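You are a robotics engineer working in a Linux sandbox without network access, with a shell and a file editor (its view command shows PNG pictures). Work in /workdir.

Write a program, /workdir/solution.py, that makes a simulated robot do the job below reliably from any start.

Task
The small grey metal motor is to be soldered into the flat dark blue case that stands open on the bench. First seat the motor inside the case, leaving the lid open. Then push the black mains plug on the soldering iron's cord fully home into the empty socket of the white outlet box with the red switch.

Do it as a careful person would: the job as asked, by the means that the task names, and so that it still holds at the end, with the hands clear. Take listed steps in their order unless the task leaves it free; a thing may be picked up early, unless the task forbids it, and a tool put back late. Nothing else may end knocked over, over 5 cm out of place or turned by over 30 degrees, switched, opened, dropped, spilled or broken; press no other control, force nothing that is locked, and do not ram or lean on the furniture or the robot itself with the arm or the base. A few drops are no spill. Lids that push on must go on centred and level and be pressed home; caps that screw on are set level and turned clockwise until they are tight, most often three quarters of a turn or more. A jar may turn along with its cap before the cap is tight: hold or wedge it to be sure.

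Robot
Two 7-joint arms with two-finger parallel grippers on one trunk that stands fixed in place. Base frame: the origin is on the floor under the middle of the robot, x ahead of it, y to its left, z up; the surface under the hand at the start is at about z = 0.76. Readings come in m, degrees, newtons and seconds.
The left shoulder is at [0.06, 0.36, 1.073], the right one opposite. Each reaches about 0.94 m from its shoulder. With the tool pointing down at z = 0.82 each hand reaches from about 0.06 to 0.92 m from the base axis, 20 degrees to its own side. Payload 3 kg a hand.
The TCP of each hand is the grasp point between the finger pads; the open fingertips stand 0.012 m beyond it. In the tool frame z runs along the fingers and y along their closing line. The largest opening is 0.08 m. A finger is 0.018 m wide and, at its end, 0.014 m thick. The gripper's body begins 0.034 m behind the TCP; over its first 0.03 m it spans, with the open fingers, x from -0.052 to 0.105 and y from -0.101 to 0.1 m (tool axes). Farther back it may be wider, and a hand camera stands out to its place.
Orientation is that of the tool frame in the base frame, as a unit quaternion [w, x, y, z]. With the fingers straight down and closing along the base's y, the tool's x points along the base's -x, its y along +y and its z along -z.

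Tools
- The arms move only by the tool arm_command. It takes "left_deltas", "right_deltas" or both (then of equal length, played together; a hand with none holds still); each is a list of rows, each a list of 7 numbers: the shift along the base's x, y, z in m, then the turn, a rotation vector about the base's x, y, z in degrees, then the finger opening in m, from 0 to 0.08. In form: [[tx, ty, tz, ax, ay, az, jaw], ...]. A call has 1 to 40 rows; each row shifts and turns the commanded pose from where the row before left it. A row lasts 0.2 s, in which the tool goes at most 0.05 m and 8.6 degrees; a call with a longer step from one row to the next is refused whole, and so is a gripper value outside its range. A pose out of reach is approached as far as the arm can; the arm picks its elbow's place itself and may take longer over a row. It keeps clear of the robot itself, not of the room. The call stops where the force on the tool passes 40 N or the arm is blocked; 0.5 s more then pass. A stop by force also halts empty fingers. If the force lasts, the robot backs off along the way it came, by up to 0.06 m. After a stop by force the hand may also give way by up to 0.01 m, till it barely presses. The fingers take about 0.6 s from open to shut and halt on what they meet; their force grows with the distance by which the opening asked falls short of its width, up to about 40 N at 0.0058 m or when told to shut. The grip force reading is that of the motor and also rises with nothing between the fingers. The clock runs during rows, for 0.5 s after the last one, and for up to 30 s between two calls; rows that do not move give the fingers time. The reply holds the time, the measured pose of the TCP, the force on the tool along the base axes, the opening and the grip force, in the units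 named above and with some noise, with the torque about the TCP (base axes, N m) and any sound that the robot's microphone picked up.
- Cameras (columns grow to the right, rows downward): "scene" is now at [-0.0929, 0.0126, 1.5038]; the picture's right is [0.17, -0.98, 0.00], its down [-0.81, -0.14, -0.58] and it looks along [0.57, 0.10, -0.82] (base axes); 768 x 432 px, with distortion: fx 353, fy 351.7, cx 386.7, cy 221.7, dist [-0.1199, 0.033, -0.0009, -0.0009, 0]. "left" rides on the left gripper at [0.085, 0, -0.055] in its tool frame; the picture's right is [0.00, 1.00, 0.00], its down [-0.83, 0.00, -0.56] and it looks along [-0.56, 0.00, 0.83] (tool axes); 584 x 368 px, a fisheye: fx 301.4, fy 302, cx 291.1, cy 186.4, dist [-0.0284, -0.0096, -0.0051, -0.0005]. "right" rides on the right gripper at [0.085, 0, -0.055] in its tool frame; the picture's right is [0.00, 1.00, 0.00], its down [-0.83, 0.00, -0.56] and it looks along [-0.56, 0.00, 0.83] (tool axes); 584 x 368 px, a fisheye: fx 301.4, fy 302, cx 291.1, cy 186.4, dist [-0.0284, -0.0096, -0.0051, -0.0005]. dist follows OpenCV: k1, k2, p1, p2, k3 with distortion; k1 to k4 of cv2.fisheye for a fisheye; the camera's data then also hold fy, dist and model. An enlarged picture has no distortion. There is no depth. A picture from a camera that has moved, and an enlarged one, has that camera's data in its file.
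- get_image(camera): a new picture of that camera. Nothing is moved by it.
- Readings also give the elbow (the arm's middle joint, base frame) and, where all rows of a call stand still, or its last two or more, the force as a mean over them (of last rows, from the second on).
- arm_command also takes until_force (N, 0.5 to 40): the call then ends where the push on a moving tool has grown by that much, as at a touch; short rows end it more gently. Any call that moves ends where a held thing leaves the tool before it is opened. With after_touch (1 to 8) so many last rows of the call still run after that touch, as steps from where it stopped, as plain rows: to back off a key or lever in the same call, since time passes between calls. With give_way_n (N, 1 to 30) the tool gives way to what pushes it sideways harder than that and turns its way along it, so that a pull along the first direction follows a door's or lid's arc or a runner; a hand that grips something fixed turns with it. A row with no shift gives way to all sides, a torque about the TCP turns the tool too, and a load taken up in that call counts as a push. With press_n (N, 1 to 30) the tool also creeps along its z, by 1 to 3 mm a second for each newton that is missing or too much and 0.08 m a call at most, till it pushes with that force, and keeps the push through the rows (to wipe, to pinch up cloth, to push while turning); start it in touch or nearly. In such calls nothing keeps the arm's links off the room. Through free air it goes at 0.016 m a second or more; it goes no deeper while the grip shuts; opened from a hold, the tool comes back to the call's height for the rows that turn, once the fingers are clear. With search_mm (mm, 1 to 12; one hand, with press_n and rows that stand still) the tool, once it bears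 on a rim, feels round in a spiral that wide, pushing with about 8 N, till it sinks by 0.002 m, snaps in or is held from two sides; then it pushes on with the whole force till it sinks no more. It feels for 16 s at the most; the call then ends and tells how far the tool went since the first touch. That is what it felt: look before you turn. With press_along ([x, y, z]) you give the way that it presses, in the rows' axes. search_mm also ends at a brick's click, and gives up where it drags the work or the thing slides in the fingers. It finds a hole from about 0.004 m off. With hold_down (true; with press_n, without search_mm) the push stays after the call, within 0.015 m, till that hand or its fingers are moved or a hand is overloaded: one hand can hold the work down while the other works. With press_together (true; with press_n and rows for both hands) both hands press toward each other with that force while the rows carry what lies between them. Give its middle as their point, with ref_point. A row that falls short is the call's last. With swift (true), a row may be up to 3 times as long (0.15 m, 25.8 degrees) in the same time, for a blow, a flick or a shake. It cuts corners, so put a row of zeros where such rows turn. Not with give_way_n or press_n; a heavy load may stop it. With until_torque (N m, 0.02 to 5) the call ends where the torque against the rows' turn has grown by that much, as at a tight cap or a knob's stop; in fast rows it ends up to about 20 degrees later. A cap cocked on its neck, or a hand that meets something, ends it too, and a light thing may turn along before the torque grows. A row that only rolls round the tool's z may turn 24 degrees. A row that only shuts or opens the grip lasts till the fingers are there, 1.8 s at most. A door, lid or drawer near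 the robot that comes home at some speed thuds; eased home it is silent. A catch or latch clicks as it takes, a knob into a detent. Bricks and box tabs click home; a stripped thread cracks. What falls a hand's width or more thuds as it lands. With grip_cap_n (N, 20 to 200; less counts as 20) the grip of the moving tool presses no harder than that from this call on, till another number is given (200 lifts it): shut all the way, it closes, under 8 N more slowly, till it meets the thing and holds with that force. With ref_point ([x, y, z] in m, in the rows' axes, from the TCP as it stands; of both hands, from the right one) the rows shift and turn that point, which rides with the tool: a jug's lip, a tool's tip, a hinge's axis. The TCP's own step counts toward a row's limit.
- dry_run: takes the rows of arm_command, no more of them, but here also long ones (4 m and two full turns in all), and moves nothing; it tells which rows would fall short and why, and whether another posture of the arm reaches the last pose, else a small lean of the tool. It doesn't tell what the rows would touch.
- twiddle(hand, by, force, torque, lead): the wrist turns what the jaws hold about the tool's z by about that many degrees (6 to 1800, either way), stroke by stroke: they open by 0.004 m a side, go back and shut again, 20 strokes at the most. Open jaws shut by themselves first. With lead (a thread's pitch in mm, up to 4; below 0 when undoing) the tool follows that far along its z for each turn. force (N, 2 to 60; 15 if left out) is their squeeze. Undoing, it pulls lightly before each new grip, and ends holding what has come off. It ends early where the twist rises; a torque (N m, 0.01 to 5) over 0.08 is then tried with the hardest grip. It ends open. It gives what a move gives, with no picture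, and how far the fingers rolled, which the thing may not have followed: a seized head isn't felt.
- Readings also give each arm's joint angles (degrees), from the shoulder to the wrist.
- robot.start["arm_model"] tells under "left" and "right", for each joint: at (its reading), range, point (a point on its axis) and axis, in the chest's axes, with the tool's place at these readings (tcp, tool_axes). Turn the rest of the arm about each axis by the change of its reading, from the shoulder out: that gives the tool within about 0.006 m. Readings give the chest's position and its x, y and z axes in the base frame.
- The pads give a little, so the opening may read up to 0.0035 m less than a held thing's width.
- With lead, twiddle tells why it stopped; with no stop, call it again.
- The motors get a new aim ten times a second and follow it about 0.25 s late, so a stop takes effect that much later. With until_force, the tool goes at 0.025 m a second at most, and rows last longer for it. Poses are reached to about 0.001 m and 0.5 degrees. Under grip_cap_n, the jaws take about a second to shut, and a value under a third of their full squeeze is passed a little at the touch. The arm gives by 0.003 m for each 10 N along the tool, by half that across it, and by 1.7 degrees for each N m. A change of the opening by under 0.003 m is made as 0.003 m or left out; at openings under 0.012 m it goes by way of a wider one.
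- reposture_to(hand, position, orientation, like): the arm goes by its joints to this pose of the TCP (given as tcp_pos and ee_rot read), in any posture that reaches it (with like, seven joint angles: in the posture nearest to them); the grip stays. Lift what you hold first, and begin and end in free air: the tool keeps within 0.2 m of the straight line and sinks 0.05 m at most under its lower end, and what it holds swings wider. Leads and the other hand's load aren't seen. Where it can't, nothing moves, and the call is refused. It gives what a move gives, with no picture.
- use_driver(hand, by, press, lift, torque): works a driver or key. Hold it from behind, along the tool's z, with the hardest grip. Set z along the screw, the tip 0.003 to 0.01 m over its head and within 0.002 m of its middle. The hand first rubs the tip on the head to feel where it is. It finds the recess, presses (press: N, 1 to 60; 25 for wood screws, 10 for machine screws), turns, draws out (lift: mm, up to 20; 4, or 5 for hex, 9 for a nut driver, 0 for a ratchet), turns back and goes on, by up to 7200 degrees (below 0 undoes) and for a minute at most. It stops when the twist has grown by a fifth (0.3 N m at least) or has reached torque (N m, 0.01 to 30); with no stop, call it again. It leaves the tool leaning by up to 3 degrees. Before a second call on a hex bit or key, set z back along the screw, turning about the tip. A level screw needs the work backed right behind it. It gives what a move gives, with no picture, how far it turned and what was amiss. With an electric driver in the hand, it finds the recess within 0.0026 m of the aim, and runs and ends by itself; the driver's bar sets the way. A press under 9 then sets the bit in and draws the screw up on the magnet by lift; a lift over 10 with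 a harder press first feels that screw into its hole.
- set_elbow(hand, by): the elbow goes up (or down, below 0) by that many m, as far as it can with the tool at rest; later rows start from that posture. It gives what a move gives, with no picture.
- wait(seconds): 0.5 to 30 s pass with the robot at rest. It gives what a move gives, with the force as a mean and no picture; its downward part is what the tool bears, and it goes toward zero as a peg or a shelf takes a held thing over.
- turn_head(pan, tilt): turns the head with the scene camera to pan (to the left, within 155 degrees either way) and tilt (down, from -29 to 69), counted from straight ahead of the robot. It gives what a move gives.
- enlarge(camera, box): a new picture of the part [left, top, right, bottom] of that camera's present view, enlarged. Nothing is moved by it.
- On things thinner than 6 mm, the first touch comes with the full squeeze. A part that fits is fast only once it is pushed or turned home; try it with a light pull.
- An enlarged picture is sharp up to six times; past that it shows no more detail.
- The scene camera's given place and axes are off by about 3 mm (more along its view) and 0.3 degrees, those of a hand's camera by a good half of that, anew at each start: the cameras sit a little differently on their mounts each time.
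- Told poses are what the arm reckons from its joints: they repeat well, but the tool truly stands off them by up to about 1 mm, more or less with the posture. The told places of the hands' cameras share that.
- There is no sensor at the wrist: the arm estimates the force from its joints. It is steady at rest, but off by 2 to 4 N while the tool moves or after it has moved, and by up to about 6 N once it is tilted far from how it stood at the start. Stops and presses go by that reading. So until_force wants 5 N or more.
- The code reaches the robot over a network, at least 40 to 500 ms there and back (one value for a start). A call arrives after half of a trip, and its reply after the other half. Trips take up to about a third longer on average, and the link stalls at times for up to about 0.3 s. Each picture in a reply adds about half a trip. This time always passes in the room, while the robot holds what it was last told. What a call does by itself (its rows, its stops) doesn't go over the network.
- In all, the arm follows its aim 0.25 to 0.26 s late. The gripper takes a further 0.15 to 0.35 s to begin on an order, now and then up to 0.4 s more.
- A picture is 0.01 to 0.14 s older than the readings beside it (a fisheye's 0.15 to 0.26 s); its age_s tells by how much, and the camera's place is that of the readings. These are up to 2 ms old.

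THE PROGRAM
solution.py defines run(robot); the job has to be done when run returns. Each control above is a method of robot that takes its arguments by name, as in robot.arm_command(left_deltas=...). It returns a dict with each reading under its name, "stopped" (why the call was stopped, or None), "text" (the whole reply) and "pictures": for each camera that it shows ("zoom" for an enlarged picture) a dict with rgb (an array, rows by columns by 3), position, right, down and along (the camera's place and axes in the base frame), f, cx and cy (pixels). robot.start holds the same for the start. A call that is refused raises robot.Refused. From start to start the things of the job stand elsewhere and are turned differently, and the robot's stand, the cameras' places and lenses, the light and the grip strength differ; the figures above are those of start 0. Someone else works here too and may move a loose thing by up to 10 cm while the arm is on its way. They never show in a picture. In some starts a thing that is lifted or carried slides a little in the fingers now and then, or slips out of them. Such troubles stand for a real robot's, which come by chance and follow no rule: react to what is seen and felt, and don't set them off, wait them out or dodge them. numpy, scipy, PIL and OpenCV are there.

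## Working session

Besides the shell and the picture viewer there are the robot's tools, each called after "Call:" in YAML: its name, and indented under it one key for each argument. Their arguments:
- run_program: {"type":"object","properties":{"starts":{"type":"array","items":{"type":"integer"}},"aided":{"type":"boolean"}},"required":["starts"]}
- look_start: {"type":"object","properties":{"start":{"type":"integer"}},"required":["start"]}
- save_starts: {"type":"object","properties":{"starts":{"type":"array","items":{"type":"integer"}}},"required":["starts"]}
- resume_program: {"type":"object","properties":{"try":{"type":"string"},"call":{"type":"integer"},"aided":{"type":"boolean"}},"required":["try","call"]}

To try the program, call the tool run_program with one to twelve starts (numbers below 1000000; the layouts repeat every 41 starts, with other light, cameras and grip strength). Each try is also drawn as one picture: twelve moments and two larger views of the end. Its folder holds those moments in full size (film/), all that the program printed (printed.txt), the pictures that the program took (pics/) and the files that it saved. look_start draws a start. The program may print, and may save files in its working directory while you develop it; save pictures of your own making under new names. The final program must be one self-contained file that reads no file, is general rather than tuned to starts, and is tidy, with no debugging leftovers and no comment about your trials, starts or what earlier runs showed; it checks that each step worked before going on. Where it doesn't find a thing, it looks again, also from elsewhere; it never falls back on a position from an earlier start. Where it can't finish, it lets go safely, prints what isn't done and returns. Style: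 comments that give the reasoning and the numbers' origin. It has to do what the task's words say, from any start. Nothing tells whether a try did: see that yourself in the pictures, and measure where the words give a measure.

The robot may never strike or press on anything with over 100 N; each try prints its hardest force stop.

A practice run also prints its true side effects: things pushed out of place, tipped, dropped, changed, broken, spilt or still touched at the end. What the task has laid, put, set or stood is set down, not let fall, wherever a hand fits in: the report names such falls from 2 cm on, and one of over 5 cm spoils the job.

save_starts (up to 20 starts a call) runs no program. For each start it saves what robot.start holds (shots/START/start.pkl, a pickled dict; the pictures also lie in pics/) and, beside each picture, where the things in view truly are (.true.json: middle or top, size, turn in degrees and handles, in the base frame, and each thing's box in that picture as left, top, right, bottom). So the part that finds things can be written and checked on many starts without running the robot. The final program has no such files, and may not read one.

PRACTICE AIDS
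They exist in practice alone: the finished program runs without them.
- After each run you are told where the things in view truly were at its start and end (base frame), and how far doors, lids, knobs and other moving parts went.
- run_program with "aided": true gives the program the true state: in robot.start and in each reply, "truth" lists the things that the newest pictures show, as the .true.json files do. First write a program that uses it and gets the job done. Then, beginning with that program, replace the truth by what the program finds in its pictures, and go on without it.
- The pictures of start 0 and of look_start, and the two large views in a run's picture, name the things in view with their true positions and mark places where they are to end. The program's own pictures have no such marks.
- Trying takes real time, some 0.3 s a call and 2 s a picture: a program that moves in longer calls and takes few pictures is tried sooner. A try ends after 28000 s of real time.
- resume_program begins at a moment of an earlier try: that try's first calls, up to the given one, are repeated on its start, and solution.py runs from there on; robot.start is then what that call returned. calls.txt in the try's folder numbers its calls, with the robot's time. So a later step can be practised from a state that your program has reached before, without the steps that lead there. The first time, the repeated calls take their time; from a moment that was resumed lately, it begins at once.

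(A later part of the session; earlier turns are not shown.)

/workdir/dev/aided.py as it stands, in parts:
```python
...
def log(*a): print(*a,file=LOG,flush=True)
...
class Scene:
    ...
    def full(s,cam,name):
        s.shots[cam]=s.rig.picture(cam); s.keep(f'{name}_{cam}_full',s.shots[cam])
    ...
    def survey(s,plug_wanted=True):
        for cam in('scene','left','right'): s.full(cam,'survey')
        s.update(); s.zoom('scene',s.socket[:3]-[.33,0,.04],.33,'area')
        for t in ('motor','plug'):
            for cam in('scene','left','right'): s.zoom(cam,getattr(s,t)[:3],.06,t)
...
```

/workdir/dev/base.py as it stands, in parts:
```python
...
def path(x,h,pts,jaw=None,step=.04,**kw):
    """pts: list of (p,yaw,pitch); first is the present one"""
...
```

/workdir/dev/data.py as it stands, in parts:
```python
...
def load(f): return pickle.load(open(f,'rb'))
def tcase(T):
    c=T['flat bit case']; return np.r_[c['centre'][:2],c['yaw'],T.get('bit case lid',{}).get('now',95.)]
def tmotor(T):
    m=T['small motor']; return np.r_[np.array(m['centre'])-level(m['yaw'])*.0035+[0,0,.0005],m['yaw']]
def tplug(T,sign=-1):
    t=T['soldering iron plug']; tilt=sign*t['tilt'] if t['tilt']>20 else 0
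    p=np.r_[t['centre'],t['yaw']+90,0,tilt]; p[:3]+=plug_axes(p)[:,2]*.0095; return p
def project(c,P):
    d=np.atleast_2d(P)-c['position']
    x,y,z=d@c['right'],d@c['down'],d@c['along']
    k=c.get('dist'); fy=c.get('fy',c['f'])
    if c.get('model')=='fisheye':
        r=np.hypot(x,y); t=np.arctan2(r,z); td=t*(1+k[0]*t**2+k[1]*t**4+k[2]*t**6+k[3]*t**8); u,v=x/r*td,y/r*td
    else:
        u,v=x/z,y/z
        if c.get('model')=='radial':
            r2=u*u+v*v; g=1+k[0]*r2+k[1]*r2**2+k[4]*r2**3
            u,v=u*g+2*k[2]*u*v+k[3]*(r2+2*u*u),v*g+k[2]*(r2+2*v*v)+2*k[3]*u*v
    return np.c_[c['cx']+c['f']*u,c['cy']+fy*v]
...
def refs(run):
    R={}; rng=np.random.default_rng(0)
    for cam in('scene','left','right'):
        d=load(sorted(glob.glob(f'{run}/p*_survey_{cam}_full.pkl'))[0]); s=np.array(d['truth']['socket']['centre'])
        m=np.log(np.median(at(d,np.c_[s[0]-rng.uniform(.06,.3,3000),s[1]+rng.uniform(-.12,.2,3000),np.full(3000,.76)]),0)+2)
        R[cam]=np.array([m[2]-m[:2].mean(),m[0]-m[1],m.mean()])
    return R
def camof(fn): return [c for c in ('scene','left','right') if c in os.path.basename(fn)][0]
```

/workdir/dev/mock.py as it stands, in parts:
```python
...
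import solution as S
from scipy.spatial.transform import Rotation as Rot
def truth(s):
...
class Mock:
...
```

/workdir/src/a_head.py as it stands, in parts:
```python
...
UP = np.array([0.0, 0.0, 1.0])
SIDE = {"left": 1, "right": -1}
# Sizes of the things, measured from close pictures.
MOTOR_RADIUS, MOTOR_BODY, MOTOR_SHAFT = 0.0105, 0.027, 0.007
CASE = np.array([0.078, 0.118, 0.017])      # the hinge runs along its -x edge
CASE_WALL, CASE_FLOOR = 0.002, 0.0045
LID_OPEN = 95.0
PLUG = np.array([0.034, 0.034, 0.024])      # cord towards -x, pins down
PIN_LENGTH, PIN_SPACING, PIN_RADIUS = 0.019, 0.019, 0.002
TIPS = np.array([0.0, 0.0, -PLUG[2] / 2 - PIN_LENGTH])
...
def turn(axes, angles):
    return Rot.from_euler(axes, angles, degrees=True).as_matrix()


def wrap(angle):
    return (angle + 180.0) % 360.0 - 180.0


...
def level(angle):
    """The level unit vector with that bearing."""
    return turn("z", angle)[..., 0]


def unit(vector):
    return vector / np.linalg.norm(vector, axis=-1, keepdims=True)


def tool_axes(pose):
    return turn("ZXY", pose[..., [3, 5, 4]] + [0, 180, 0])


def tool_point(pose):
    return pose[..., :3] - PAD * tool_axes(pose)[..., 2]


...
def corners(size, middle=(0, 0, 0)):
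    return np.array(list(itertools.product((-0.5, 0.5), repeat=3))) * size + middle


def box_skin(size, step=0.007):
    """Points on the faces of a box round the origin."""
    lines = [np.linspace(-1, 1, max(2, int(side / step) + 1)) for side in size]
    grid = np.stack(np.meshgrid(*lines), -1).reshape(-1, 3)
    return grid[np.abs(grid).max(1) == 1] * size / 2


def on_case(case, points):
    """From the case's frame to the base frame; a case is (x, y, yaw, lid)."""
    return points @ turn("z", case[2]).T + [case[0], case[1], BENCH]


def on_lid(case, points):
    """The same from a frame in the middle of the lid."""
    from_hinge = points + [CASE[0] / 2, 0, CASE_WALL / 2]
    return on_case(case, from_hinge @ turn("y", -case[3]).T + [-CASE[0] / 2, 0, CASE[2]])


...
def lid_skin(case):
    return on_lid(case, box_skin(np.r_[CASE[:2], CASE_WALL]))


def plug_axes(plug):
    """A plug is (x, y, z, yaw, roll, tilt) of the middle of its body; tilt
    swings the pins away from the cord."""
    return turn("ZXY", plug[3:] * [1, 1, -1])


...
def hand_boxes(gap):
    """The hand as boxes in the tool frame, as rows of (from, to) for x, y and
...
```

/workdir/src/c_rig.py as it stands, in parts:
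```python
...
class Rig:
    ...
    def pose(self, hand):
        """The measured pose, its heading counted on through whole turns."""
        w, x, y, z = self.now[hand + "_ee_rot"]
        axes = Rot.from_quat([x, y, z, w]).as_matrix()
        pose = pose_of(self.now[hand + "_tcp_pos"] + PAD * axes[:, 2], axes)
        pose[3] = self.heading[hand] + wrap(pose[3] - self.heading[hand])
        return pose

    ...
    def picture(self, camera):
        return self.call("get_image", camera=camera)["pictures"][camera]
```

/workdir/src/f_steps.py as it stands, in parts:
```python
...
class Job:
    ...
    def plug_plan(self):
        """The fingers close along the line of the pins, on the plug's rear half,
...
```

View /tmp/a.png

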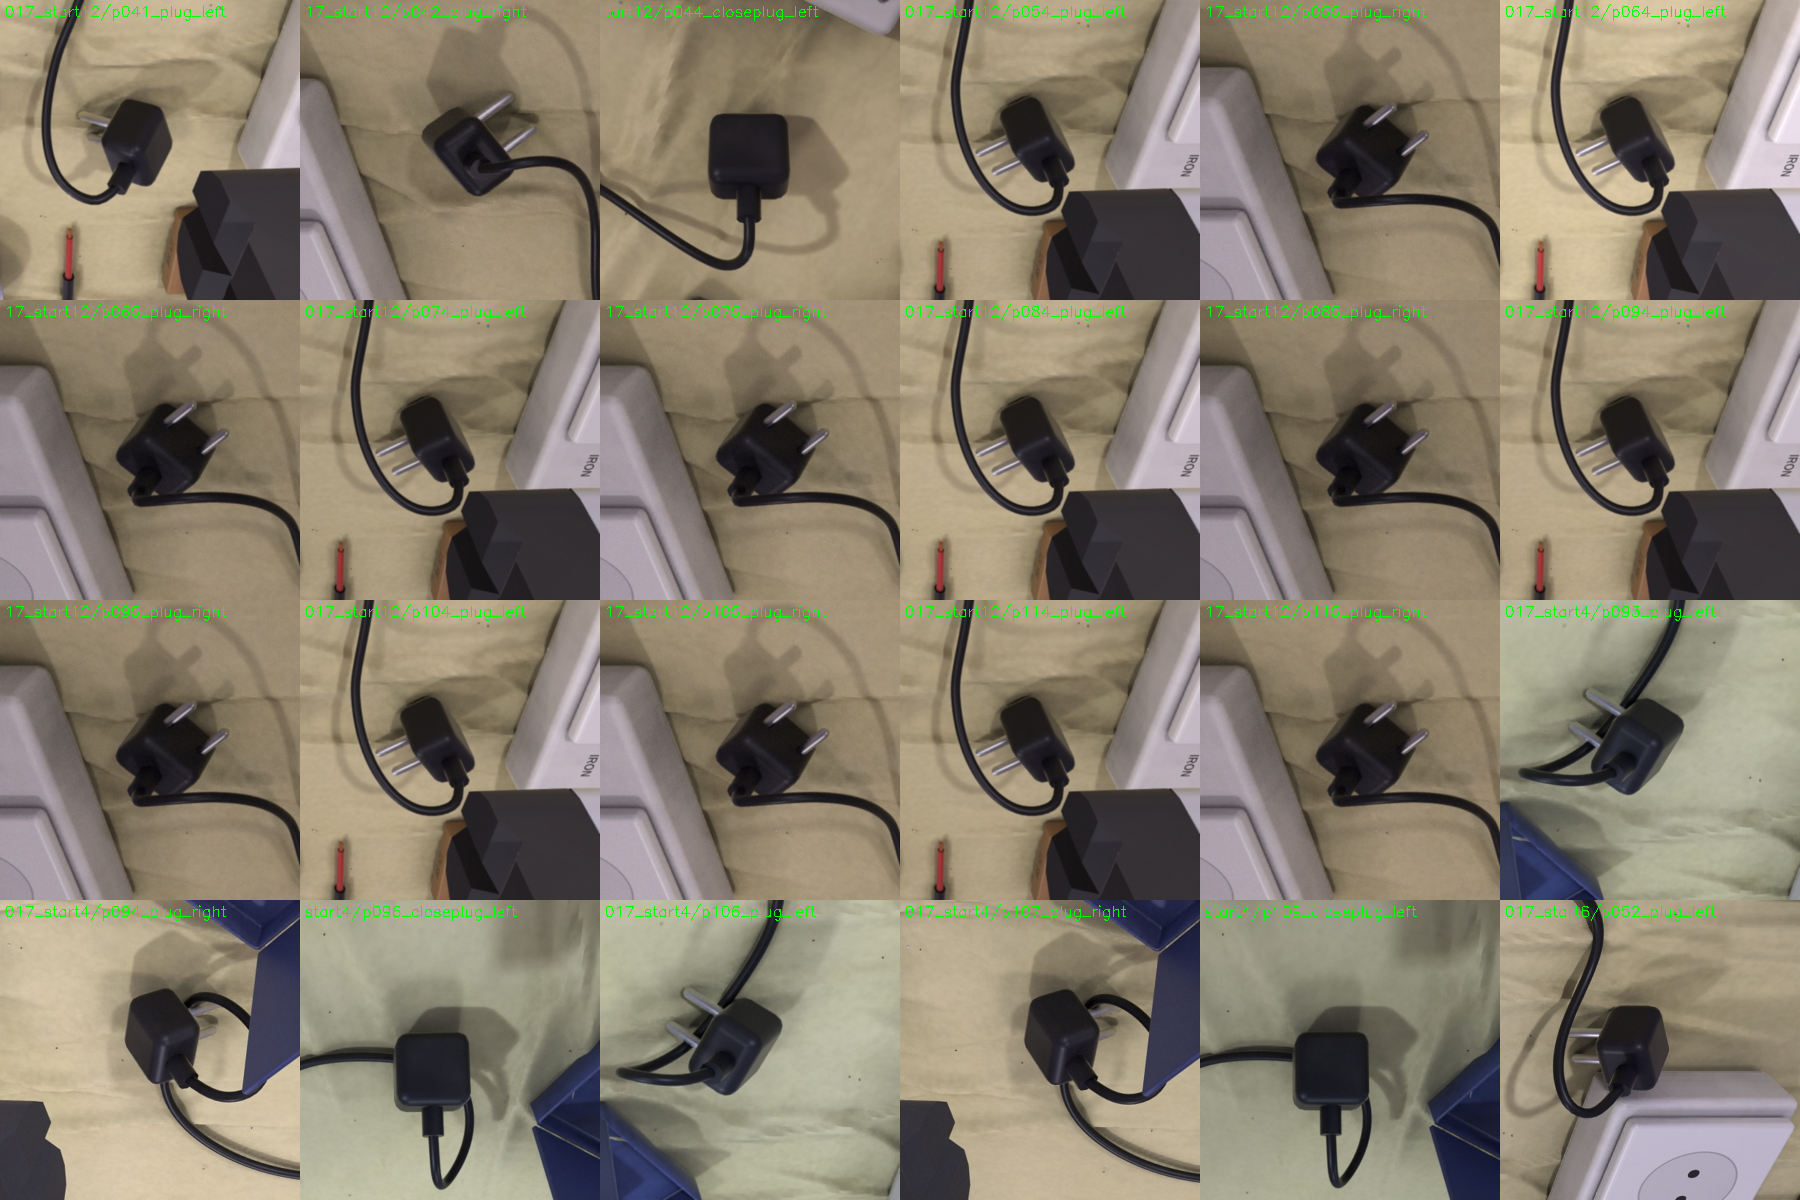

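```bash
cd /workdir && cat > src/b_fit.py <<'E'
# ---------------------------------------------------------------- pictures

def log_colours(rgb):
    """Brightness, redness and blueness as logarithms, so that the exposure,
    which changes with every picture, drops out of the last two."""
    red, green, blue = np.moveaxis(np.log(rgb + 2.0), -1, 0)
    return np.array([(red + green + blue) / 3, red - green, blue - red])


def project(picture, points):
    """Columns and rows of the points in a picture; NaN outside its lens's field."""
    rays = points - picture["position"]
    x, y, z = (rays @ picture[axis] for axis in ("right", "down", "along"))
    k, slant = picture.get("dist"), np.arctan2(np.hypot(x, y), z)
    if picture.get("model") == "fisheye":
        scale = slant * np.polyval([*k[::-1], 1], slant ** 2) / np.hypot(x, y).clip(1e-9)
        u, v, field = x * scale, y * scale, np.radians(55)      # dark corners beyond
    else:
        u, v, field = x / z.clip(1e-3), y / z.clip(1e-3), np.radians(60)
        if picture.get("model") == "radial":
            r2 = u * u + v * v
            scale = np.polyval([k[4], k[1], k[0], 1], r2) + 2 * (k[2] * v + k[3] * u)
            u, v = u * scale + k[3] * r2, v * scale + k[2] * r2
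    pixels = np.array([picture["cx"] + picture["f"] * u, picture["cy"] + picture.get("fy", picture["f"]) * v])
    return np.where(slant < field, pixels, np.nan)


def sample_image(picture, image, points):
    return ndimage.map_coordinates(image, np.nan_to_num(project(picture, points)[::-1], nan=-9), order=1, cval=np.nan)


class Shot:
    """A picture as three measures, each from the yellow mat as that camera sees it.
    cool: 0 on the mat and about that on the wood, 0.27 on white, 0.4 on the motor
    and the plug, 0.55 to 0.9 on the case.
    red: 0.15 on the wood, over 0.6 on the switch.
    shade, the darkness against the 6 cm around: 0.5 in shadows, over 1.1 on the
    plug if it lies on the mat."""

    def __init__(self, picture, tint, target, hands, looseness):
        self.picture, self.eye = picture, np.array(picture["position"])
        self.hands, self.looseness = hands, looseness
        self.pixel = np.linalg.norm(target - self.eye) / picture["f"]
        self.light, red, blue = log_colours(cv2.GaussianBlur(picture["rgb"].astype(np.float32), (0, 0), 1))
        self.red, self.cool = red - tint[0], blue - tint[1]
        self.shade = ndimage.grey_closing(self.light, round(0.06 / self.pixel) | 1, mode="nearest") - self.light
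        not_blue = np.clip((0.64 - self.cool) / 0.12, 0, 1)
        self.looks = {"case": self.cool.clip(0, 0.5),
                      "plug": (self.cool + 0.4 * self.shade).clip(0, 0.8) * not_blue,
                      "motor": (self.cool + 0.2 * self.shade).clip(0, 0.5) * not_blue}

    def at(self, image, points):
        return sample_image(self.picture, image, points)

    def hidden(self, points, blocks, margin=0.003):
        """Which of the points lie behind a hand or a block (origin, axes, boxes)."""
        hidden = np.zeros(len(points), bool)
        for origin, axes, boxes in self.hands + blocks:
            rays = (points - self.eye) @ axes + 1e-12
            for box in boxes + [-margin, margin] - ((self.eye - origin) @ axes)[:, None]:
                if (box[:, 0] * box[:, 1] > 0).any():       # not the camera's own housing
                    low, high = box[:, 0] / rays, box[:, 1] / rays
                    hidden |= np.minimum(low, high).max(1).clip(0) < np.maximum(low, high).min(1).clip(None, 1)
        return hidden


def block(origin, axes, size):
    return origin, axes, np.array([-size / 2, size / 2]).T[None]


# ---------------------------------------------------------- fitting outlines

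def rod(radius, start, end):
    """Points round both ends of a cylinder that runs along x or z."""
    ring = radius * level(np.arange(0, 360, 15.0)[:, None])
    if start[0] != end[0]:
        ring = ring[:, ::-1]
    return np.r_[ring + start, ring + end]


def rounded_box(size, radius):
    ball = unit(box_skin(np.ones(3), 0.13))
    return np.sign(ball) * (size / 2 - radius) + radius * ball


RIGID_PARTS = {
    "motor": [rod(MOTOR_RADIUS, (-MOTOR_BODY / 2, 0, 0), (MOTOR_BODY / 2, 0, 0)),
              rod(0.001, (MOTOR_BODY / 2, 0, 0), (MOTOR_BODY / 2 + MOTOR_SHAFT, 0, 0))],
    "plug": [rounded_box(PLUG, PLUG_ROUNDING),
             rod(RELIEF_RADIUS, (0, 0, RELIEF_END[2]), RELIEF_END),
             *(rod(PIN_RADIUS, (0, y, 0), (0, y, TIPS[2])) for y in (-PIN_SPACING / 2, PIN_SPACING / 2))]}


def convex_parts(thing, poses):
    """The corners of each part of a thing, in each of the poses."""
    if thing == "case":
        tray, lid = corners(CASE, UP * CASE[2] / 2), corners(LID)
        return [np.array([on_case(case, tray) for case in poses]), np.array([on_lid(case, lid) for case in poses])]
    return [poses[:, None, :3] + part @ thing_axes(poses).swapaxes(1, 2) for part in RIGID_PARTS[thing]]


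def outline(parts, eye, step):
    """Points along the outline of the parts as seen from the eye, in each of the
    poses, and the outward normals there. The first pose picks the points."""
    pieces, cones = [], []
    for part in parts:
        middle, rays = part[0].mean(0), part[0] - eye
        ahead, *across = np.linalg.svd([middle - eye])[2]
        flat = rays @ np.transpose(across) / (rays @ ahead)[:, None]
        hull = cv2.convexHull(flat.astype(np.float32), returnPoints=False)[:, 0]
        ring = part[:, np.r_[hull, hull[0]]]
        sides = np.diff(ring, axis=1)
        normals = np.cross(sides[0], unit(rays[hull]))
        ends = np.r_[0, np.cumsum(np.linalg.norm(normals, axis=1))]
        normals = unit(normals) * np.sign((normals @ (eye - middle)).sum())
        side, share = np.divmod(np.interp(np.arange(0, ends[-1], step), ends, np.arange(len(ends))), 1)
        side = side.astype(int)
        pieces.append((ring[:, side] + sides[:, side] * share[:, None], normals[side]))
        cones.append(normals)
    points, normals = np.concatenate([p for p, _ in pieces], 1), np.concatenate([n for _, n in pieces])
    outer = np.all([((points[0] - eye) @ cone.T).max(1) > -1e-4 for cone in cones], axis=0)
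    return points[:, outer], normals[outer]


def find_edges(shot, image, points, normals, window):
    """How far out from each point the image drops within the window, and how
    clearly (0 to 1; NaN outside the picture). A drop of 0.25 is a clear edge."""
    profiles = shot.at(image, points[:, None] + normals[:, None] * np.linspace(-window, window, 12)[:, None])
    outer = profiles[:, -2:].mean(1)
    drop = profiles[:, :2].mean(1) - outer
    share = np.clip((profiles - outer[:, None]) / drop.clip(0.01)[:, None], 0, 1).mean(1)
    offset = 2 * share - 1
    return offset * window * 12 / 11, np.clip(drop / 0.25, 0, 1) * (1 - offset ** 2)


# match: the share of the outline in view that shows as an edge; seen: its length.
Fit = namedtuple("Fit", "pose match seen")
COARSE, FINE = (8, 8, 6, 6, 4, 4, 3), (4, 3, 3, 2, 2, 1.5, 1.5, 1.5)     # windows, mm


def fit(thing, start, spread, shots, blocks, windows, floor=None):
    """The pose at which a thing's outline lies on the edges in the shots, by
    Gauss-Newton steps within ever narrower windows. Spread is how sure the start
    is. Besides the pose, each shot has four unknowns: its camera's error of
    place, and up to a pixel by which blur swells the thing. With a floor (a
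    height), the thing is drawn to rest on it."""
    count, step = len(start), 0.006 if thing == "case" else 0.002
    state = np.zeros(count + 4 * len(shots))       # in units of each unknown's spread
    for window in windows:
        parts = convex_parts(thing, start + spread * (state[:count] + 0.01 * np.eye(count + 1, count, -1)))
        rows, misses, hits = [np.eye(len(state))], [-state], []
        for shot, own in zip(shots, range(count, len(state), 4)):
            points, normals = outline(parts, shot.eye, step)
            spots = points[0] + shot.looseness * state[own:own + 3] + shot.pixel * state[own + 3] * normals
            reach = max(window / 1000, 3.5 * shot.pixel)
            offsets, clear = find_edges(shot, shot.looks[thing], spots, normals, reach)
            seen = np.isfinite(clear) & ~shot.hidden(points[0], blocks)
            row = np.zeros((len(spots), len(state)))
            row[:, :count] = ((points[1:] - points[0]) * normals).sum(2).T / 0.01
            row[:, own:own + 3], row[:, own + 3] = shot.looseness * normals, shot.pixel
            weights = clear[seen] / (0.6 * reach)
            rows.append(row[seen] * weights[:, None])
            misses.append(offsets[seen] * weights)
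            hits += list(clear[seen])
        if floor is not None:
            lowest = np.concatenate(parts, 1)[..., 2].min(1) - floor
            rows.append(np.r_[np.diff(lowest[1:, None], prepend=lowest[0])[:, 0] / 0.01, np.zeros(4 * len(shots))][None] / 0.002)
            misses.append([-lowest[0] / 0.002])
        rows = np.concatenate(rows)
        state += np.linalg.solve(rows.T @ rows, rows.T @ np.concatenate(misses))
    return Fit(start + spread * state[:count], sum(hits) / max(len(hits), 1), len(hits) * step)


E
python3 - <<'E'
import re
for f in ('a_head','e_job','f_steps'):
    p=f'/workdir/src/{f}.py'; s=open(p).read()
    s=s.replace('plug_axes','thing_axes')
    if f=='a_head':
        s=s.replace('''    """A plug is (x, y, z, yaw, roll, tilt) of the middle of its body; tilt
    swings the pins away from the cord."""
    return turn("ZXY", plug[3:] * [1, 1, -1])''','''    """The motor and the plug are (x, y, z, yaw, roll, tilt) of the middle of
    the body. Tilt lifts the motor's shaft, and swings the pins away from the cord."""
    return turn("ZXY", thing[..., 3:] * [1, 1, -1])''').replace('def thing_axes(plug)','def thing_axes(thing)')
        s=s.replace('LID_OPEN = 95.0','LID, LID_OPEN = np.r_[CASE[:2], CASE_WALL], 95.0').replace('box_skin(np.r_[CASE[:2], CASE_WALL])','box_skin(LID)')
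        s=s.replace('PIN_LENGTH, PIN_SP','PLUG_ROUNDING = 0.0045\nRELIEF_RADIUS, RELIEF_END = 0.0045, (-0.029, 0.0, 0.001)     # the cord\'s sleeve\nPIN_LENGTH, PIN_SP',1)
        s=s.replace('from scipy.spatial','from scipy import ndimage\nfrom scipy.spatial')
    open(p,'w').write(s)
for p in ('/workdir/dev/data.py','/workdir/dev/aided.py','/workdir/dev/mock.py'):
    s=open(p).read().replace('plug_axes','thing_axes'); open(p,'w').write(s)
E
cat > dev/t_fit.py <<'E'
exec(open('/workdir/dev/data.py').read()); exec(open('/workdir/src/b_fit.py').read())
import time
def hands(d): return [(tool_point(d['poses'][h]),tool_axes(d['poses'][h]),hand_boxes(d['gaps'][h])) for h in SIDE]
RF={}
def shot(fn,target):
    r=os.path.dirname(fn)
    if r not in RF: RF[r]=refs(r)
    d=load(fn); cam=camof(fn); R=RF[r][cam]
    s=Shot(d,(R[1],R[0]-R[1]/2),target,hands(d),.005 if cam=='scene' else .002); s.fn=fn; return s
def cblocks(case):
    return [block(on_lid(case,np.zeros(3)),turn('z',case[2])@turn('y',-case[3]),LID)]
def surveys():
    for fn in sorted(glob.glob('/workdir/runs/017*/p*_survey_scene_full.pkl')):
        n=int(os.path.basename(fn)[1:4]); r=os.path.dirname(fn)
        yield [ (glob.glob(f'{r}/p{n+k:03d}_*.pkl') or [None])[0] for k in range(10)]
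def uniq():
    last=None
    for F in surveys():
        if F[9] is None: continue
        T=load(F[9])['truth']; key=(T['small motor']['centre'],T['soldering iron plug']['centre'])
        if key!=last: yield F,T
        last=key
np.set_printoptions(precision=1,suppress=True,linewidth=200)
if __name__=='__main__':
  for F,T in uniq():
    t0=time.time(); c=tcase(T); C=np.r_[c[:2],.77]
    f=fit('case',c+[.005,.005,5,3],np.array([.03,.03,20,10]),[shot(F[k],C) for k in(3,1,2)],[],COARSE+FINE[:3])
    s=f"{F[0][18:31]} case {(f.pose-c)*[1e3,1e3,1,1]} {f.match:.2f}"
    m=np.r_[tmotor(T),0,0]; f=fit('motor',m+[.003,.003,0,20,0,0],np.array([.01,.01,.01,40,.01,15]),[shot(F[k],m[:3]) for k in(4,5,6)],cblocks(c),COARSE+FINE)
    s+=f" | motor {((f.pose-m)*[1e3,1e3,1e3,1,1,1])[[0,1,2,3,5]]} {f.match:.2f} {f.seen:.2f}"
    p=tplug(T); f=fit('plug',p+[.003,.003,0,10,0,0],np.array([.01,.01,.01,30,15,15]),[shot(F[k],p[:3]) for k in(7,8,9)],cblocks(c),COARSE+FINE)
    t=T['soldering iron plug']; ax=thing_axes(f.pose); e=f.pose[:3]-ax[:,2]*.0095-t['centre']
    s+=f" | plug {e*1e3} {(f.pose-p)[3:]} tilt {t['tilt']} {f.match:.2f} {f.seen:.2f}"
    print(s,f'{time.time()-t0:.1f}')
E
python3 dev/t_fit.py
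```

```text
Traceback (most recent call last):
  File "/workdir/dev/t_fit.py", line 27, in <module>
    f=fit('case',c+[.005,.005,5,3],np.array([.03,.03,20,10]),[shot(F[k],C) for k in(3,1,2)],[],COARSE+FINE[:3])
                                                              ~~~~^^^^^^^^
  File "/workdir/dev/t_fit.py", line 7, in shot
    if r not in RF: RF[r]=refs(r)
                          ~~~~^^^
  File "<string>", line 34, in refs
  File "<string>", line 25, in at
ValueError: operands could not be broadcast together with shapes (2,) (3000,) 
```

```bash
cd /workdir && sed -i 's/project(/proj0(/g' dev/data.py && python3 dev/t_fit.py
```

```text
start1/p004_s case [-0.4 -0.2  0.2  1.6] 0.71 | motor [-2.2  0.7 -3.1  0.9 -0. ] 0.93 0.30 | plug [-0.2 -1.1 -2.9] [ 0.5 -2.5  0.1] tilt 1 0.77 0.30 0.3
start1/p017_s case [-0.5 -0.2  0.2  1.6] 0.71 | motor [-1.5  0.3 -3.6  0.8 -1.5] 0.93 0.31 | plug [-0.4 -1.2 -2.4] [ 0.5 -2.4  0.2] tilt 1 0.77 0.30 0.3
start1/p033_s case [-0.4 -0.2  0.2  1.6] 0.72 | motor [ 0.   3.1  0.7 -0.4  1.4] 0.52 0.31 | plug [-0.7 -3.  -3.2] [ 0.7 -6.2 -0.5] tilt 1 0.66 0.30 0.3
start12/p004_ case [-1.1 -1.8 -0.5 -0.1] 0.82 | motor [-1.2  0.5  0.   0.2 -0.6] 0.89 0.31 | plug [ 0.  0. -1.] [ 0.4  3.6 -1.2] tilt 0 0.82 0.50 0.3
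start12/p020_ case [-1.  -1.5 -0.5 -0.2] 0.82 | motor [-0.   0.2 -0.2  4.5 -6.3] 0.74 0.26 | plug [ 0.3  0.1 -1.3] [ 0.4  3.7 -1.1] tilt 0 0.82 0.50 0.3
start12/p033_ case [-1.  -1.8 -0.5 -0.3] 0.82 | motor [ 0.  -0.  -0.1  4.7 -6.5] 0.75 0.25 | plug [-0.2 -0.7 -0.2] [ 0.2  1.9 -0.8] tilt 50 0.72 0.53 0.3
start12/p046_ case [-1.  -1.7 -0.6 -0.4] 0.82 | motor [ 0.3  0.  -0.1  4.2 -5.9] 0.75 0.26 | plug [ 0.8  0.6 -0. ] [ 1.   0.9 -2.7] tilt 90 0.79 0.48 0.3
start15/p004_ case [-0.8 -0.7 -0.2  0.2] 0.75 | motor [-1.1  1.6 -3.2  1.7  3.1] 0.94 0.21 | plug [-0.  -1.  -4.1] [ 0.6 -5.3  8.3] tilt 12 0.76 0.42 0.3
start15/p020_ case [-0.8 -0.6 -0.2  0.1] 0.75 | motor [  1.3   9.7 -13.8   1.    1.5] 0.83 0.21 | plug [ 0.1 -1.3 -4. ] [ 0.6 -5.4  8.3] tilt 12 0.76 0.42 0.3
start17/p004_ case [-0.6 -0.7  0.3  0.2] 0.68 | motor [-0.4 -0.4  2.2  0.1  0. ] 0.97 0.20 | plug [-1.1 -0.6 -2.5] [-0.   2.7 -2.6] tilt 1 0.83 0.50 0.3
start17/p017_ case [-0.9 -0.7  0.3  0.3] 0.68 | motor [-0.2  0.   1.1  1.1  0.3] 0.93 0.22 | plug [-1.3 -0.6 -2.6] [-0.   2.7 -2.6] tilt 1 0.84 0.50 0.3
start17/p033_ case [-0.9 -0.6  0.3  0.3] 0.69 | motor [ 2.   2.7  1.7  2.7 -1. ] 0.45 0.31 | plug [-1.2 -0.6 -2.5] [-0.   2.7 -2.6] tilt 1 0.84 0.50 0.3
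start21/p004_ case [ 1.9  0.2  0.2 -0.3] 0.73 | motor [ 2.1 -0.7 -4.  -0.5 -0.2] 0.68 0.25 | plug [ 2.2  0.5 -4. ] [ 0.9 -0.3 -2.3] tilt 1 0.81 0.49 0.3
start21/p020_ case [ 1.7  0.1  0.1 -0.4] 0.74 | motor [ 1.8  1.6 -1.7 -0.5 -4.8] 0.43 0.25 | plug [ 1.9  1.  -4.1] [ 0.4 -0.  -2.3] tilt 1 0.83 0.49 0.3
start23/p004_ case [-1.  -0.8  0.3 -0.4] 0.85 | motor [-0.3  0.4 -3.2  0.9 -0.4] 0.87 0.31 | plug [ 0.3 -0.1 -4.8] [-0.7 -1.8 -2. ] tilt 1 0.77 0.50 0.3
start23/p020_ case [-1.3 -0.8  0.3 -0.4] 0.84 | motor [ 0.8 -1.8 -7.1  0.9 -1. ] 0.75 0.19 | plug [-0.2 -0.1 -4.8] [-0.4 -1.6 -2.3] tilt 1 0.77 0.50 0.3
start4/p004_s case [-0.9 -1.6  0.4 -0. ] 0.85 | motor [ 0.  -2.2 -5.  -1.2 -2.9] 0.91 0.31 | plug [ 0.6 -2.5 -5.3] [ 0.2 -1.3 -1.3] tilt 2 0.79 0.46 0.3
start4/p017_s case [-0.9 -1.8  0.3 -0. ] 0.85 | motor [ 0.2 -1.7 -6.1 -0.7 -2.8] 0.90 0.30 | plug [ 0.7 -2.6 -5.3] [ 0.2 -1.2 -1.2] tilt 2 0.79 0.46 0.3
start4/p030_s case [-0.6 -1.4  0.4  0. ] 0.85 | motor [-0.1 -2.9 -6.  -2.2 -5.9] 0.88 0.30 | plug [ 0.8 -2.8 -4.7] [ 0.  -3.4 -1.1] tilt 2 0.80 0.46 0.3
start4/p046_s case [-0.8 -1.6  0.4  0. ] 0.85 | motor [ 2.2  0.8 -4.4  2.2  1.9] 0.55 0.14 | plug [ 0.6 -2.5 -5.1] [ 0.1 -1.3 -1.2] tilt 2 0.79 0.45 0.3
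start4/p072_s case [-0.7 -1.7  0.3  0.1] 0.85 | motor [ 2.6  0.5 -3.9  5.2  3. ] 0.51 0.14 | plug [ 1.  -2.6 -5.2] [ 0.5 -1.6 -1.5] tilt 1 0.79 0.46 0.3
start4/p085_s case [-0.6 -1.8  0.4  0. ] 0.85 | motor [ 2.7  0.2 -3.1  8.7  3. ] 0.51 0.14 | plug [ 0.6 -1.4 -4.8] [ 0.2 -0.8 -1.3] tilt 50 0.67 0.58 0.3
start4/p098_s case [-0.8 -1.7  0.4 -0. ] 0.85 | motor [ 2.8 -1.1 -1.2 12.6  5.9] 0.52 0.15 | plug [ 0.4 -1.  -5. ] [-0.2 -1.2 -1.6] tilt 50 0.67 0.58 0.3
start6/p004_s case [-0.3  0.7  0.3 -0.2] 0.83 | motor [-0.2  2.6 -1.7 -0.1  1.4] 0.93 0.27 | plug [ 1.5  1.3 -4.9] [-0.1  0.3 -0.6] tilt 0 0.79 0.48 0.3
start6/p020_s case [-0.5  0.7  0.3 -0.2] 0.83 | motor [ 1.3 -2.6 -8.4  6.5 -4.6] 0.67 0.16 | plug [ 1.2  1.3 -4.6] [-0.1  0.4 -0.6] tilt 0 0.79 0.49 0.3
start6/p044_s case [-1.3  1.   0.4 -0.2] 0.83 | motor [ 1.7 -4.2 -9.2 11.5 -2.4] 0.64 0.15 | plug [-0.1  1.3 -3.8] [ 1.8  4.2 -0.4] tilt 50 0.58 0.44 0.3
start8/p004_s case [-1.1 -1.1 -0.7  1.5] 0.72 | motor [ 0.3  0.1 -2.  -0.7 -1.3] 0.87 0.31 | plug [ 0.  -0.6 -2.7] [ 0.1 -1.8 -2.8] tilt 0 0.81 0.49 0.3
start8/p020_s case [-0.9 -0.7 -0.7  1.6] 0.72 | motor [-1.3  0.  -1.5  1.6  1.5] 0.63 0.32 | plug [ 0.2 -0.5 -2.7] [ 0.1 -2.  -2.7] tilt 0 0.81 0.49 0.3
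start9/p004_s case [ 0.4 -2.9  0.5  0.5] 0.93 | motor [ 0.6 -0.2 -1.   0.7  2.1] 0.92 0.31 | plug [ 0.7 -1.8 -2.1] [ 0.5  3.4 -0.5] tilt 0 0.82 0.50 0.3
start9/p020_s case [ 0.3 -3.   0.5  0.5] 0.93 | motor [-2.2 -0.6  1.1 -1.  -1.5] 0.45 0.20 | plug [ 0.7 -1.8 -2.1] [ 0.5  3.4 -0.6] tilt 0 0.82 0.50 0.3
```

```bash
cd /workdir && cat > dev/t_dims.py <<'E'
__name__='x'; exec(open('/workdir/dev/t_fit.py').read())
from scipy.optimize import least_squares
np.set_printoptions(precision=2,suppress=True)
def setdims(thing,d):
    d=d/1000
    if thing=='motor': RIGID_PARTS['motor']=[rod(d[0],(-d[1]/2,0,0),(d[1]/2,0,0)),rod(d[3],(0,0,0),(d[1]/2+d[2],0,0))]
    else: RIGID_PARTS['plug']=[rounded_box(d[:3],d[3]),rod(d[4],(0,0,d[6]),(-d[5],0,d[6])),*(rod(.002,(0,y,0),(0,y,-d[7])) for y in(-.0095,.0095))]
thing=sys.argv[1]
d0=np.array([10.5,27,7,1.]) if thing=='motor' else np.array([34,34,24,4.5,4.5,29,1,31.])
sets=[]
for F,T in uniq():
    p=np.r_[tmotor(T),0,0] if thing=='motor' else tplug(T)
    if thing=='motor' and p[2]>.772: continue
    S=[shot(F[k],p[:3]) for k in((4,5,6) if thing=='motor' else (7,8,9))]
    for s in S: s.pixel0=s.pixel
    sets.append([p,S,cblocks(tcase(T))])
for it in range(4):
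    A=[];B=[]
    for p,S,bl in sets:
        setdims(thing,d0)
        sp=np.array([.0005,.0005,.0005,30,15 if thing=='plug' else .01,15])
        f=fit(thing,p,sp,S,bl,COARSE+FINE); q=f.pose
        for s in S[1:]:
            g=fit(thing,q,np.r_[np.full(3,1e-5),np.full(3,.01)],[s],bl,FINE)
            # lateral shift and linear dims by support function differences
            parts=convex_parts(thing,q[None]); sh=np.zeros(3)
            pts,n=outline(parts,s.eye,.001)
            ok0=~s.hidden(pts[0],bl)
            for w in(.005,.004,.003,.002,.0012,.0012):
                o,c=find_edges(s,s.looks[thing],pts[0]+sh,n,w); c=np.nan_to_num(c)*ok0; o=np.nan_to_num(o)
                sh+=np.linalg.solve((n.T*c**2)@n+1*np.eye(3),(n.T*c**2)@o)
            own=np.argmin([np.abs((P[0]@n.T).max(0)-(pts[0]*n).sum(1)) for P in parts],0)
            J=[]
            for k in range(len(d0)):
                setdims(thing,d0+.1*np.eye(len(d0))[k]); P2=convex_parts(thing,q[None])
                J.append(np.array([(a[0]@n.T).max(0)-(b[0]@n.T).max(0) for a,b in zip(P2,parts)])[own,np.arange(len(n))]/.1)
            setdims(thing,d0); J=np.array(J).T*c[:,None]; N=n*c[:,None]
            Pj=np.eye(len(n))-N@np.linalg.solve(N.T@N+1*np.eye(3),N.T)
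            A.append(Pj@J); B.append(Pj@(o*c))
    A=np.concatenate(A); B=np.concatenate(B); d0=d0+np.linalg.lstsq(A,B,rcond=None)[0]; print(d0,B.std()*1e3)
E
python3 dev/t_dims.py motor; python3 dev/t_dims.py plug; python3 - <<'E'
import json
for t in json.load(open('/workdir/shots/0/pics/000_scene.true.json'))['things']:
    if any(k in t['name'] for k in('motor','plug','case','socket')): print(t)
E
```

```text
[10.42 26.37  7.52  0.97] 0.1945704351791552
[10.37 25.98  7.82  0.97] 0.1786149933928836
[10.34 25.76  7.98  0.97] 0.16866332688724314
[10.33 25.64  8.07  0.97] 0.1649071771793239
[33.82 33.86 23.78  5.07  4.6  29.48  1.36 30.76] 0.21952047868221178
[33.7  33.78 23.65  5.53  4.63 30.    1.62 30.46] 0.19521287007572802
[33.54 33.64 23.56  5.69  4.63 30.22  1.76 30.25] 0.1429638880964257
[33.38 33.49 23.47  5.69  4.61 30.22  1.86 30.1 ] 0.11937527504305817
{'name': 'small motor', 'centre': [0.346, -0.038, 0.77], 'size': [0.034, 0.021, 0.021], 'yaw': 52.0, 'tilt': 0, 'foot_top_z': [0.76, 0.781], 'box': [433, 247, 447, 261]}
{'name': 'flat bit case', 'centre': [0.641, 0.039, 0.768], 'size': [0.078, 0.118, 0.017], 'yaw': -93.0, 'tilt': 0, 'foot_top_z': [0.76, 0.777], 'box': [405, 146, 439, 181]}
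{'name': 'soldering iron plug', 'centre': [0.57, 0.124, 0.781], 'size': [0.034, 0.034, 0.043], 'yaw': 40.0, 'tilt': 0, 'foot_top_z': [0.76, 0.803], 'box': [381, 164, 400, 181]}
{'name': 'socket', 'centre': [0.885, 0.04, 0.79], 'size': [0.084, 0.084, 0.022], 'yaw': -90.0, 'tilt': 0, 'foot_top_z': [0.779, 0.801], 'box': [417, 95, 445, 115]}
{'name': 'bit case lid', 'centre': [0.643, 0.083, 0.816], 'handles': [[0.643, 0.086, 0.855]], 'moves': 'turns', 'axis': [-1.0, 0.05, 0.0], 'pivot': [0.643, 0.078, 0.777], 'now': 95.0, 'shut_open': [0.0, 95.0], 'box': [403, 124, 412, 173]}
```

```bash
cd /workdir && sed -i 's/0.0105, 0.027, 0.007/0.0104, 0.026, 0.008/; s/PLUG_ROUNDING = 0.0045/PLUG_ROUNDING = 0.006/; s/(-0.029, 0.0, 0.001)/(-0.030, 0.0, 0.002)/' src/a_head.py && sed -i 's/\*.0035+\[0,0,.0005\]/*.004+[0,0,.0004]/' dev/data.py dev/aided.py && cat >> dev/data.py <<'E'
def draw(shot,thing,pose,blocks=[],size=300,span=.04):
    im=shot.picture['rgb'][...,::-1].copy()
    pts,n=outline(convex_parts(thing,pose[None]),shot.eye,.001 if thing!='case' else .003); hid=shot.hidden(pts[0],blocks)
    uv=project(shot.picture,pts[0]).T; ok=np.isfinite(uv[:,0])
    if not ok.any(): return np.zeros((size,size,3),np.uint8)
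    c=uv[ok].mean(0); k=size/(2*span/shot.pixel)
    im=cv2.warpAffine(im,np.array([[k,0,size/2-k*c[0]],[0,k,size/2-k*c[1]]]),(size,size))
    for p,h in zip((uv[ok]-c)*k+size/2,hid[ok]): cv2.circle(im,(int(round(p[0])),int(round(p[1]))),1,(0,0,255) if h else (0,255,0),-1)
    return im
def tile(o,cols,out='/tmp/a.png'):
    o=list(o)
    while len(o)%cols: o.append(np.zeros_like(o[0]))
    cv2.imwrite(out,np.vstack([np.hstack(o[i:i+cols]) for i in range(0,len(o),cols)]))
E
cat > /tmp/c3.py <<'E'
__name__='x'; exec(open('/workdir/dev/t_fit.py').read())
o=[];seen=set()
for F,T in uniq():
    m=np.r_[tmotor(T),0,0]
    if m[2]<.772 or F[0][:27] in seen: continue
    seen.add(F[0][:27])
    for k in (5,6):
        s=shot(F[k],m[:3]); im=draw(s,'motor',m,cblocks(tcase(T)),220,.035); 
        s.picture=dict(s.picture,rgb=cv2.applyColorMap(np.uint8(np.clip((s.cool+.1)/1.0,0,1)*255),cv2.COLORMAP_JET)[...,::-1]); o+=[im,draw(s,'motor',m,[],220,.035)]
tile(o,8)
E
python3 /tmp/c3.py
```

```text
(no output)
```

View /tmp/a.png

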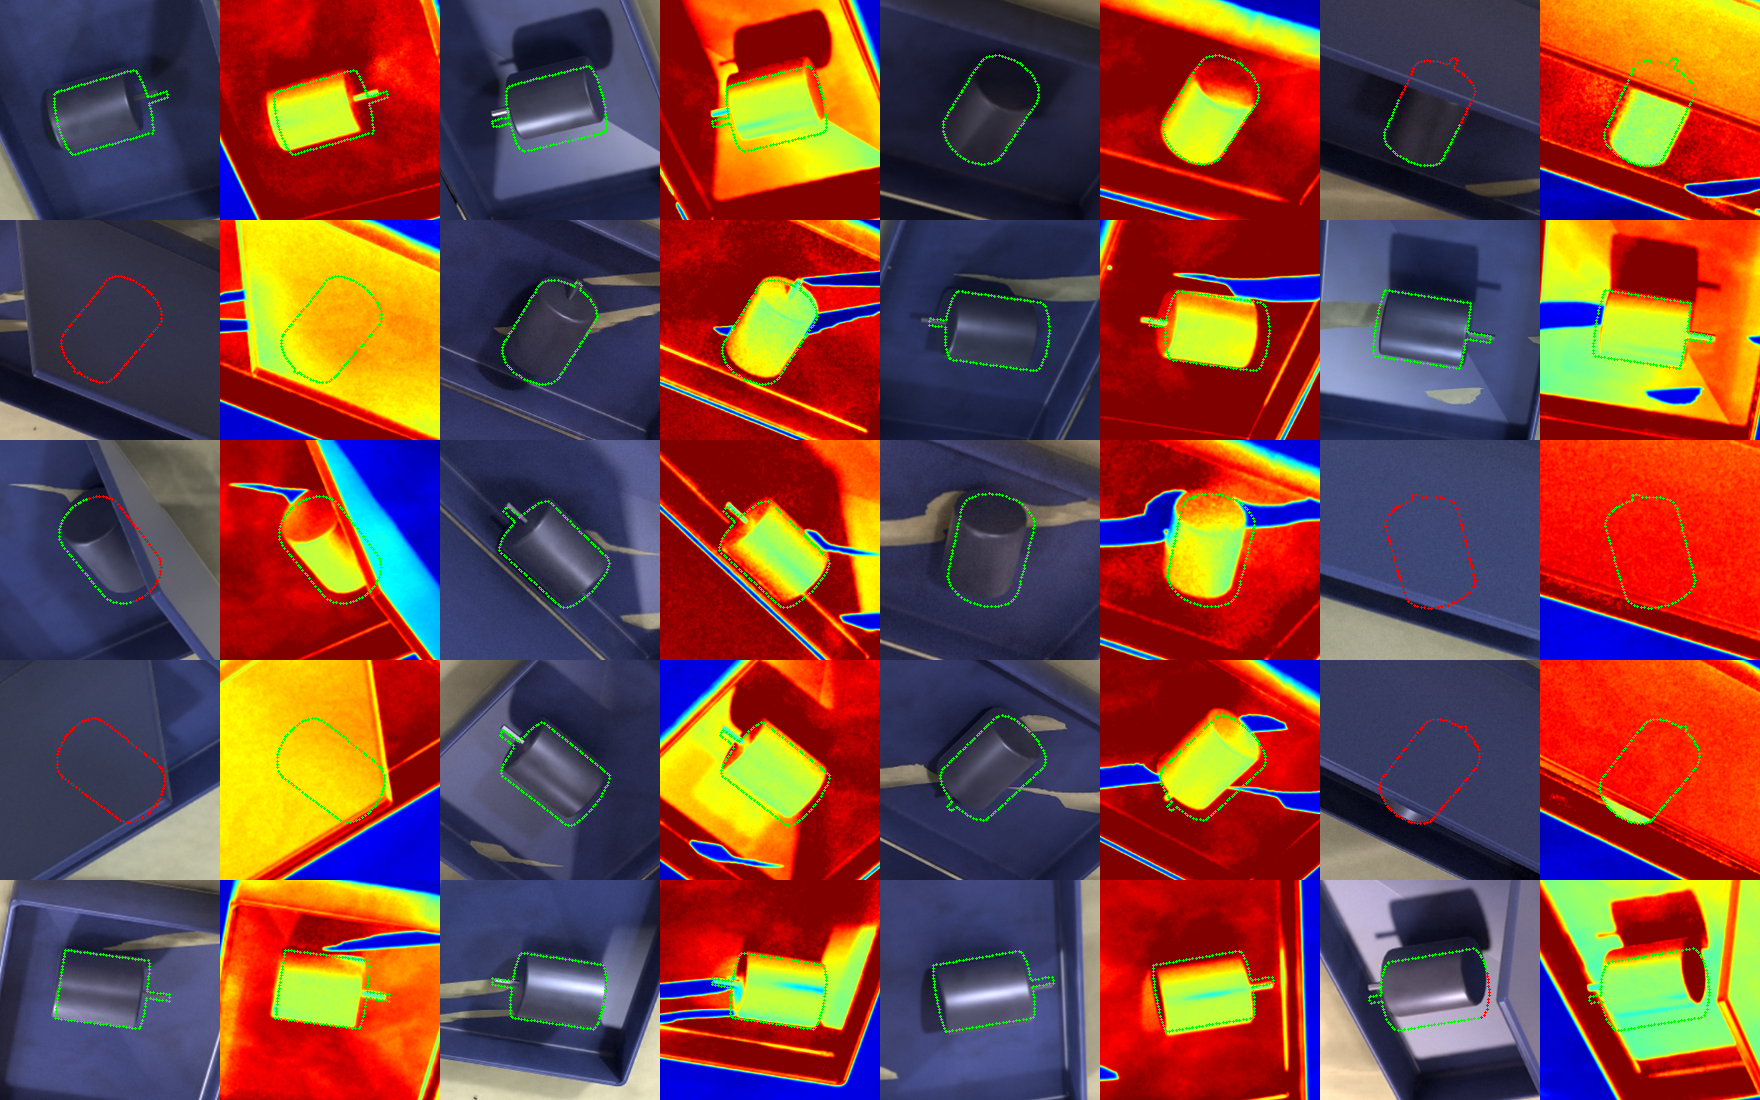

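```bash
cd /workdir && cat dev/mock.py && cd /tmp && python3 /workdir/dev/mock.py $(seq 0 29) >/dev/null 2>&1; grep plan /tmp/log.txt | awk 'NR%2==0' | cut -c1-80 | nl -v0
```

```text
import sys,json,pickle,time,importlib; sys.path.insert(0,'/workdir')
import numpy as np
import solution as S
from scipy.spatial.transform import Rotation as Rot
def truth(s):
    T={}
    for c in ['scene','left','right']:
        for t in json.load(open(f'/workdir/shots/{s}/pics/000_{c}.true.json'))['things']: T.setdefault(t['name'],t)
    return T
class Mock:
    class Refused(Exception): pass
    def __init__(s,n):
        s.start=pickle.load(open(f'/workdir/shots/{n}/start.pkl','rb')); s.start['truth']=list(truth(n).values()); s.st=dict(s.start); s.st['text']=''
        s.m={h:S.ArmModel(s.start['arm_model'][h],np.array(s.start['chest position'])) for h in S.SIDE}
    def arm_command(s,**kw):
        for h in S.SIDE:
            for r in kw.get(h+'_deltas',[]):
                assert np.linalg.norm(r[:3])<=.05 and np.linalg.norm(r[3:6])<=8.6
                w,x,y,z=s.st[h+'_ee_rot']; R=Rot.from_rotvec(r[3:6],degrees=True)*Rot.from_quat([x,y,z,w]); p=np.array(s.st[h+'_tcp_pos'])+r[:3]
                q,miss=s.m[h].follow(np.array([s.st[h+'_joint angles']]),S.pose_of(p+.004*R.as_matrix()[:,2],R.as_matrix())[None])
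                assert miss[0]<.005,(h,p)
                x,y,z,w=R.as_quat(); s.st.update({h+'_ee_rot':[w,x,y,z],h+'_tcp_pos':p,h+'_joint angles':q[0]})
        return dict(s.st)
    def dry_run(s,**kw): return {'text':'','stopped':None}
    def turn_head(s,**kw): return dict(s.st)
if __name__=='__main__':
  S.Scene.full=lambda *a:None; S.Scene.zoom=lambda *a:None
  for n in map(int,sys.argv[1:]) if sys.argv[1:] else range(30):
    S.T.clear(); j=S.Job(Mock(n)); j.survey(); print(n,end=' '); j.motor_plan(); print('  ',end=' '); j.plug_plan()
     0	plan 80 0s left 1.23 0.05 [-50.  32.] [ 0. 32.] 0.89
     1	plan 40 0s left 1.53 0.05 [ 10. -20.] [ 0. 32.] 0.89
     2	plan 188 0s left 0.46 0.05 [104.  32.] [ 0. 32.] 0.89
     3	plan 216 0s left 0.43 0.05 [-33.  32.] [ 0. 32.] 0.89
     4	plan 24 0s left 2.28 0.043 [-16. -25.] [ 0. 32.] 0.89
     5	plan 316 0s left 0.64 0.05 [91. 20.] [ 0. 32.] 0.89
     6	plan 40 0s right 1.61 0.05 [-31. -15.] [ 0. 39.] 0.89
     7	plan 168 0s left 1.26 0.05 [81. 32.] [ 0. 32.] 0.89
     8	plan 44 0s left 0.59 0.05 [235.  24.] [ 0. 24.] 0.89
     9	plan 40 0s left 0.40 0.05 [ 1. 32.] [ 0. 32.] 0.89
    10	plan 160 0s left 0.79 0.05 [94.  5.] [ 0. 32.] 0.89
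    11	plan 280 0s left 0.66 0.05 [245.  30.] [ 0. 30.] 0.89
    12	plan 60 0s left 0.42 0.05 [22. 32.] [ 0. 32.] 0.89
    13	plan 108 0s left 0.71 0.05 [166.  20.] [ 0. 32.] 0.89
    14	plan 92 0s right 0.38 0.05 [-91.  22.] [ 0. 22.] 0.89
    15	plan 28 0s right 1.59 0.05 [-144.   10.] [ 0. 28.] 0.89
    16	plan 196 0s left 0.35 0.05 [95. 24.] [ 0. 24.] 0.89
    17	plan 40 0s right 0.66 0.05 [-162.   40.] [ 0. 40.] 0.89
    18	plan 136 0s left 0.69 0.05 [168.  20.] [ 0. 32.] 0.89
    19	plan 116 0s right 0.69 0.05 [-226.   39.] [ 0. 39.] 0.89
    20	plan 164 0s left 0.80 0.05 [149.  10.] [ 0. 32.] 0.89
    21	plan 80 0s left 2.64 0.05 [ 73. -25.] [ 0. 32.] 0.89
    22	plan 100 0s right 0.97 0.05 [-202.   10.] [ 0. 28.] 0.89
    23	plan 124 0s left 0.73 0.05 [24. 46.] [ 0. 46.] 0.89
    24	plan 96 0s left 0.95 0.05 [184.  30.] [ 0. 48.] 0.89
    25	plan 244 0s left 0.74 0.05 [135.  15.] [ 0. 32.] 0.89
    26	plan 136 0s left 0.40 0.05 [-29.  32.] [ 0. 32.] 0.89
    27	plan 224 0s left 0.89 0.05 [211.  10.] [ 0. 32.] 0.89
    28	plan 180 0s right 0.42 0.05 [-74.  28.] [ 0. 28.] 0.89
    29	plan 52 0s left 1.09 0.05 [202.  -0.] [ 0. 32.] 0.89
```

```bash
cd /tmp && cat > /tmp/m2.py <<'E'
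import sys; sys.path.insert(0,'/workdir/dev')
from mock import *
S.Scene.full=lambda *a:None; S.Scene.zoom=lambda *a:None
for n in range(30):
    out=[]
    for loops in (False,True):
        S.Scene.cord_loops=lambda s:loops
        S.T.clear(); j=S.Job(Mock(n)); j.survey(); p=j.plug_plan()
        out.append(f'{p.hand} {p.cost:.2f} flip={abs(S.wrap(p.grasp[3]-j.seen.plug[3]))>90} pitch {p.grasp[4]:.0f}')
    if 'True' in ''.join(out): print(n,j.seen.loops,out)
E
python3 /tmp/m2.py
```

```text
0 False ['left 1.23 flip=True pitch 32', 'left 2.76 flip=False pitch -30']
4 True ['left 1.56 flip=True pitch 15', 'left 2.28 flip=False pitch -25']
7 False ['left 1.26 flip=True pitch 32', 'left 1.77 flip=False pitch -25']
15 True ['right 1.52 flip=True pitch 5', 'right 1.59 flip=False pitch 10']
21 True ['left 1.45 flip=True pitch 32', 'left 2.64 flip=False pitch -25']
```

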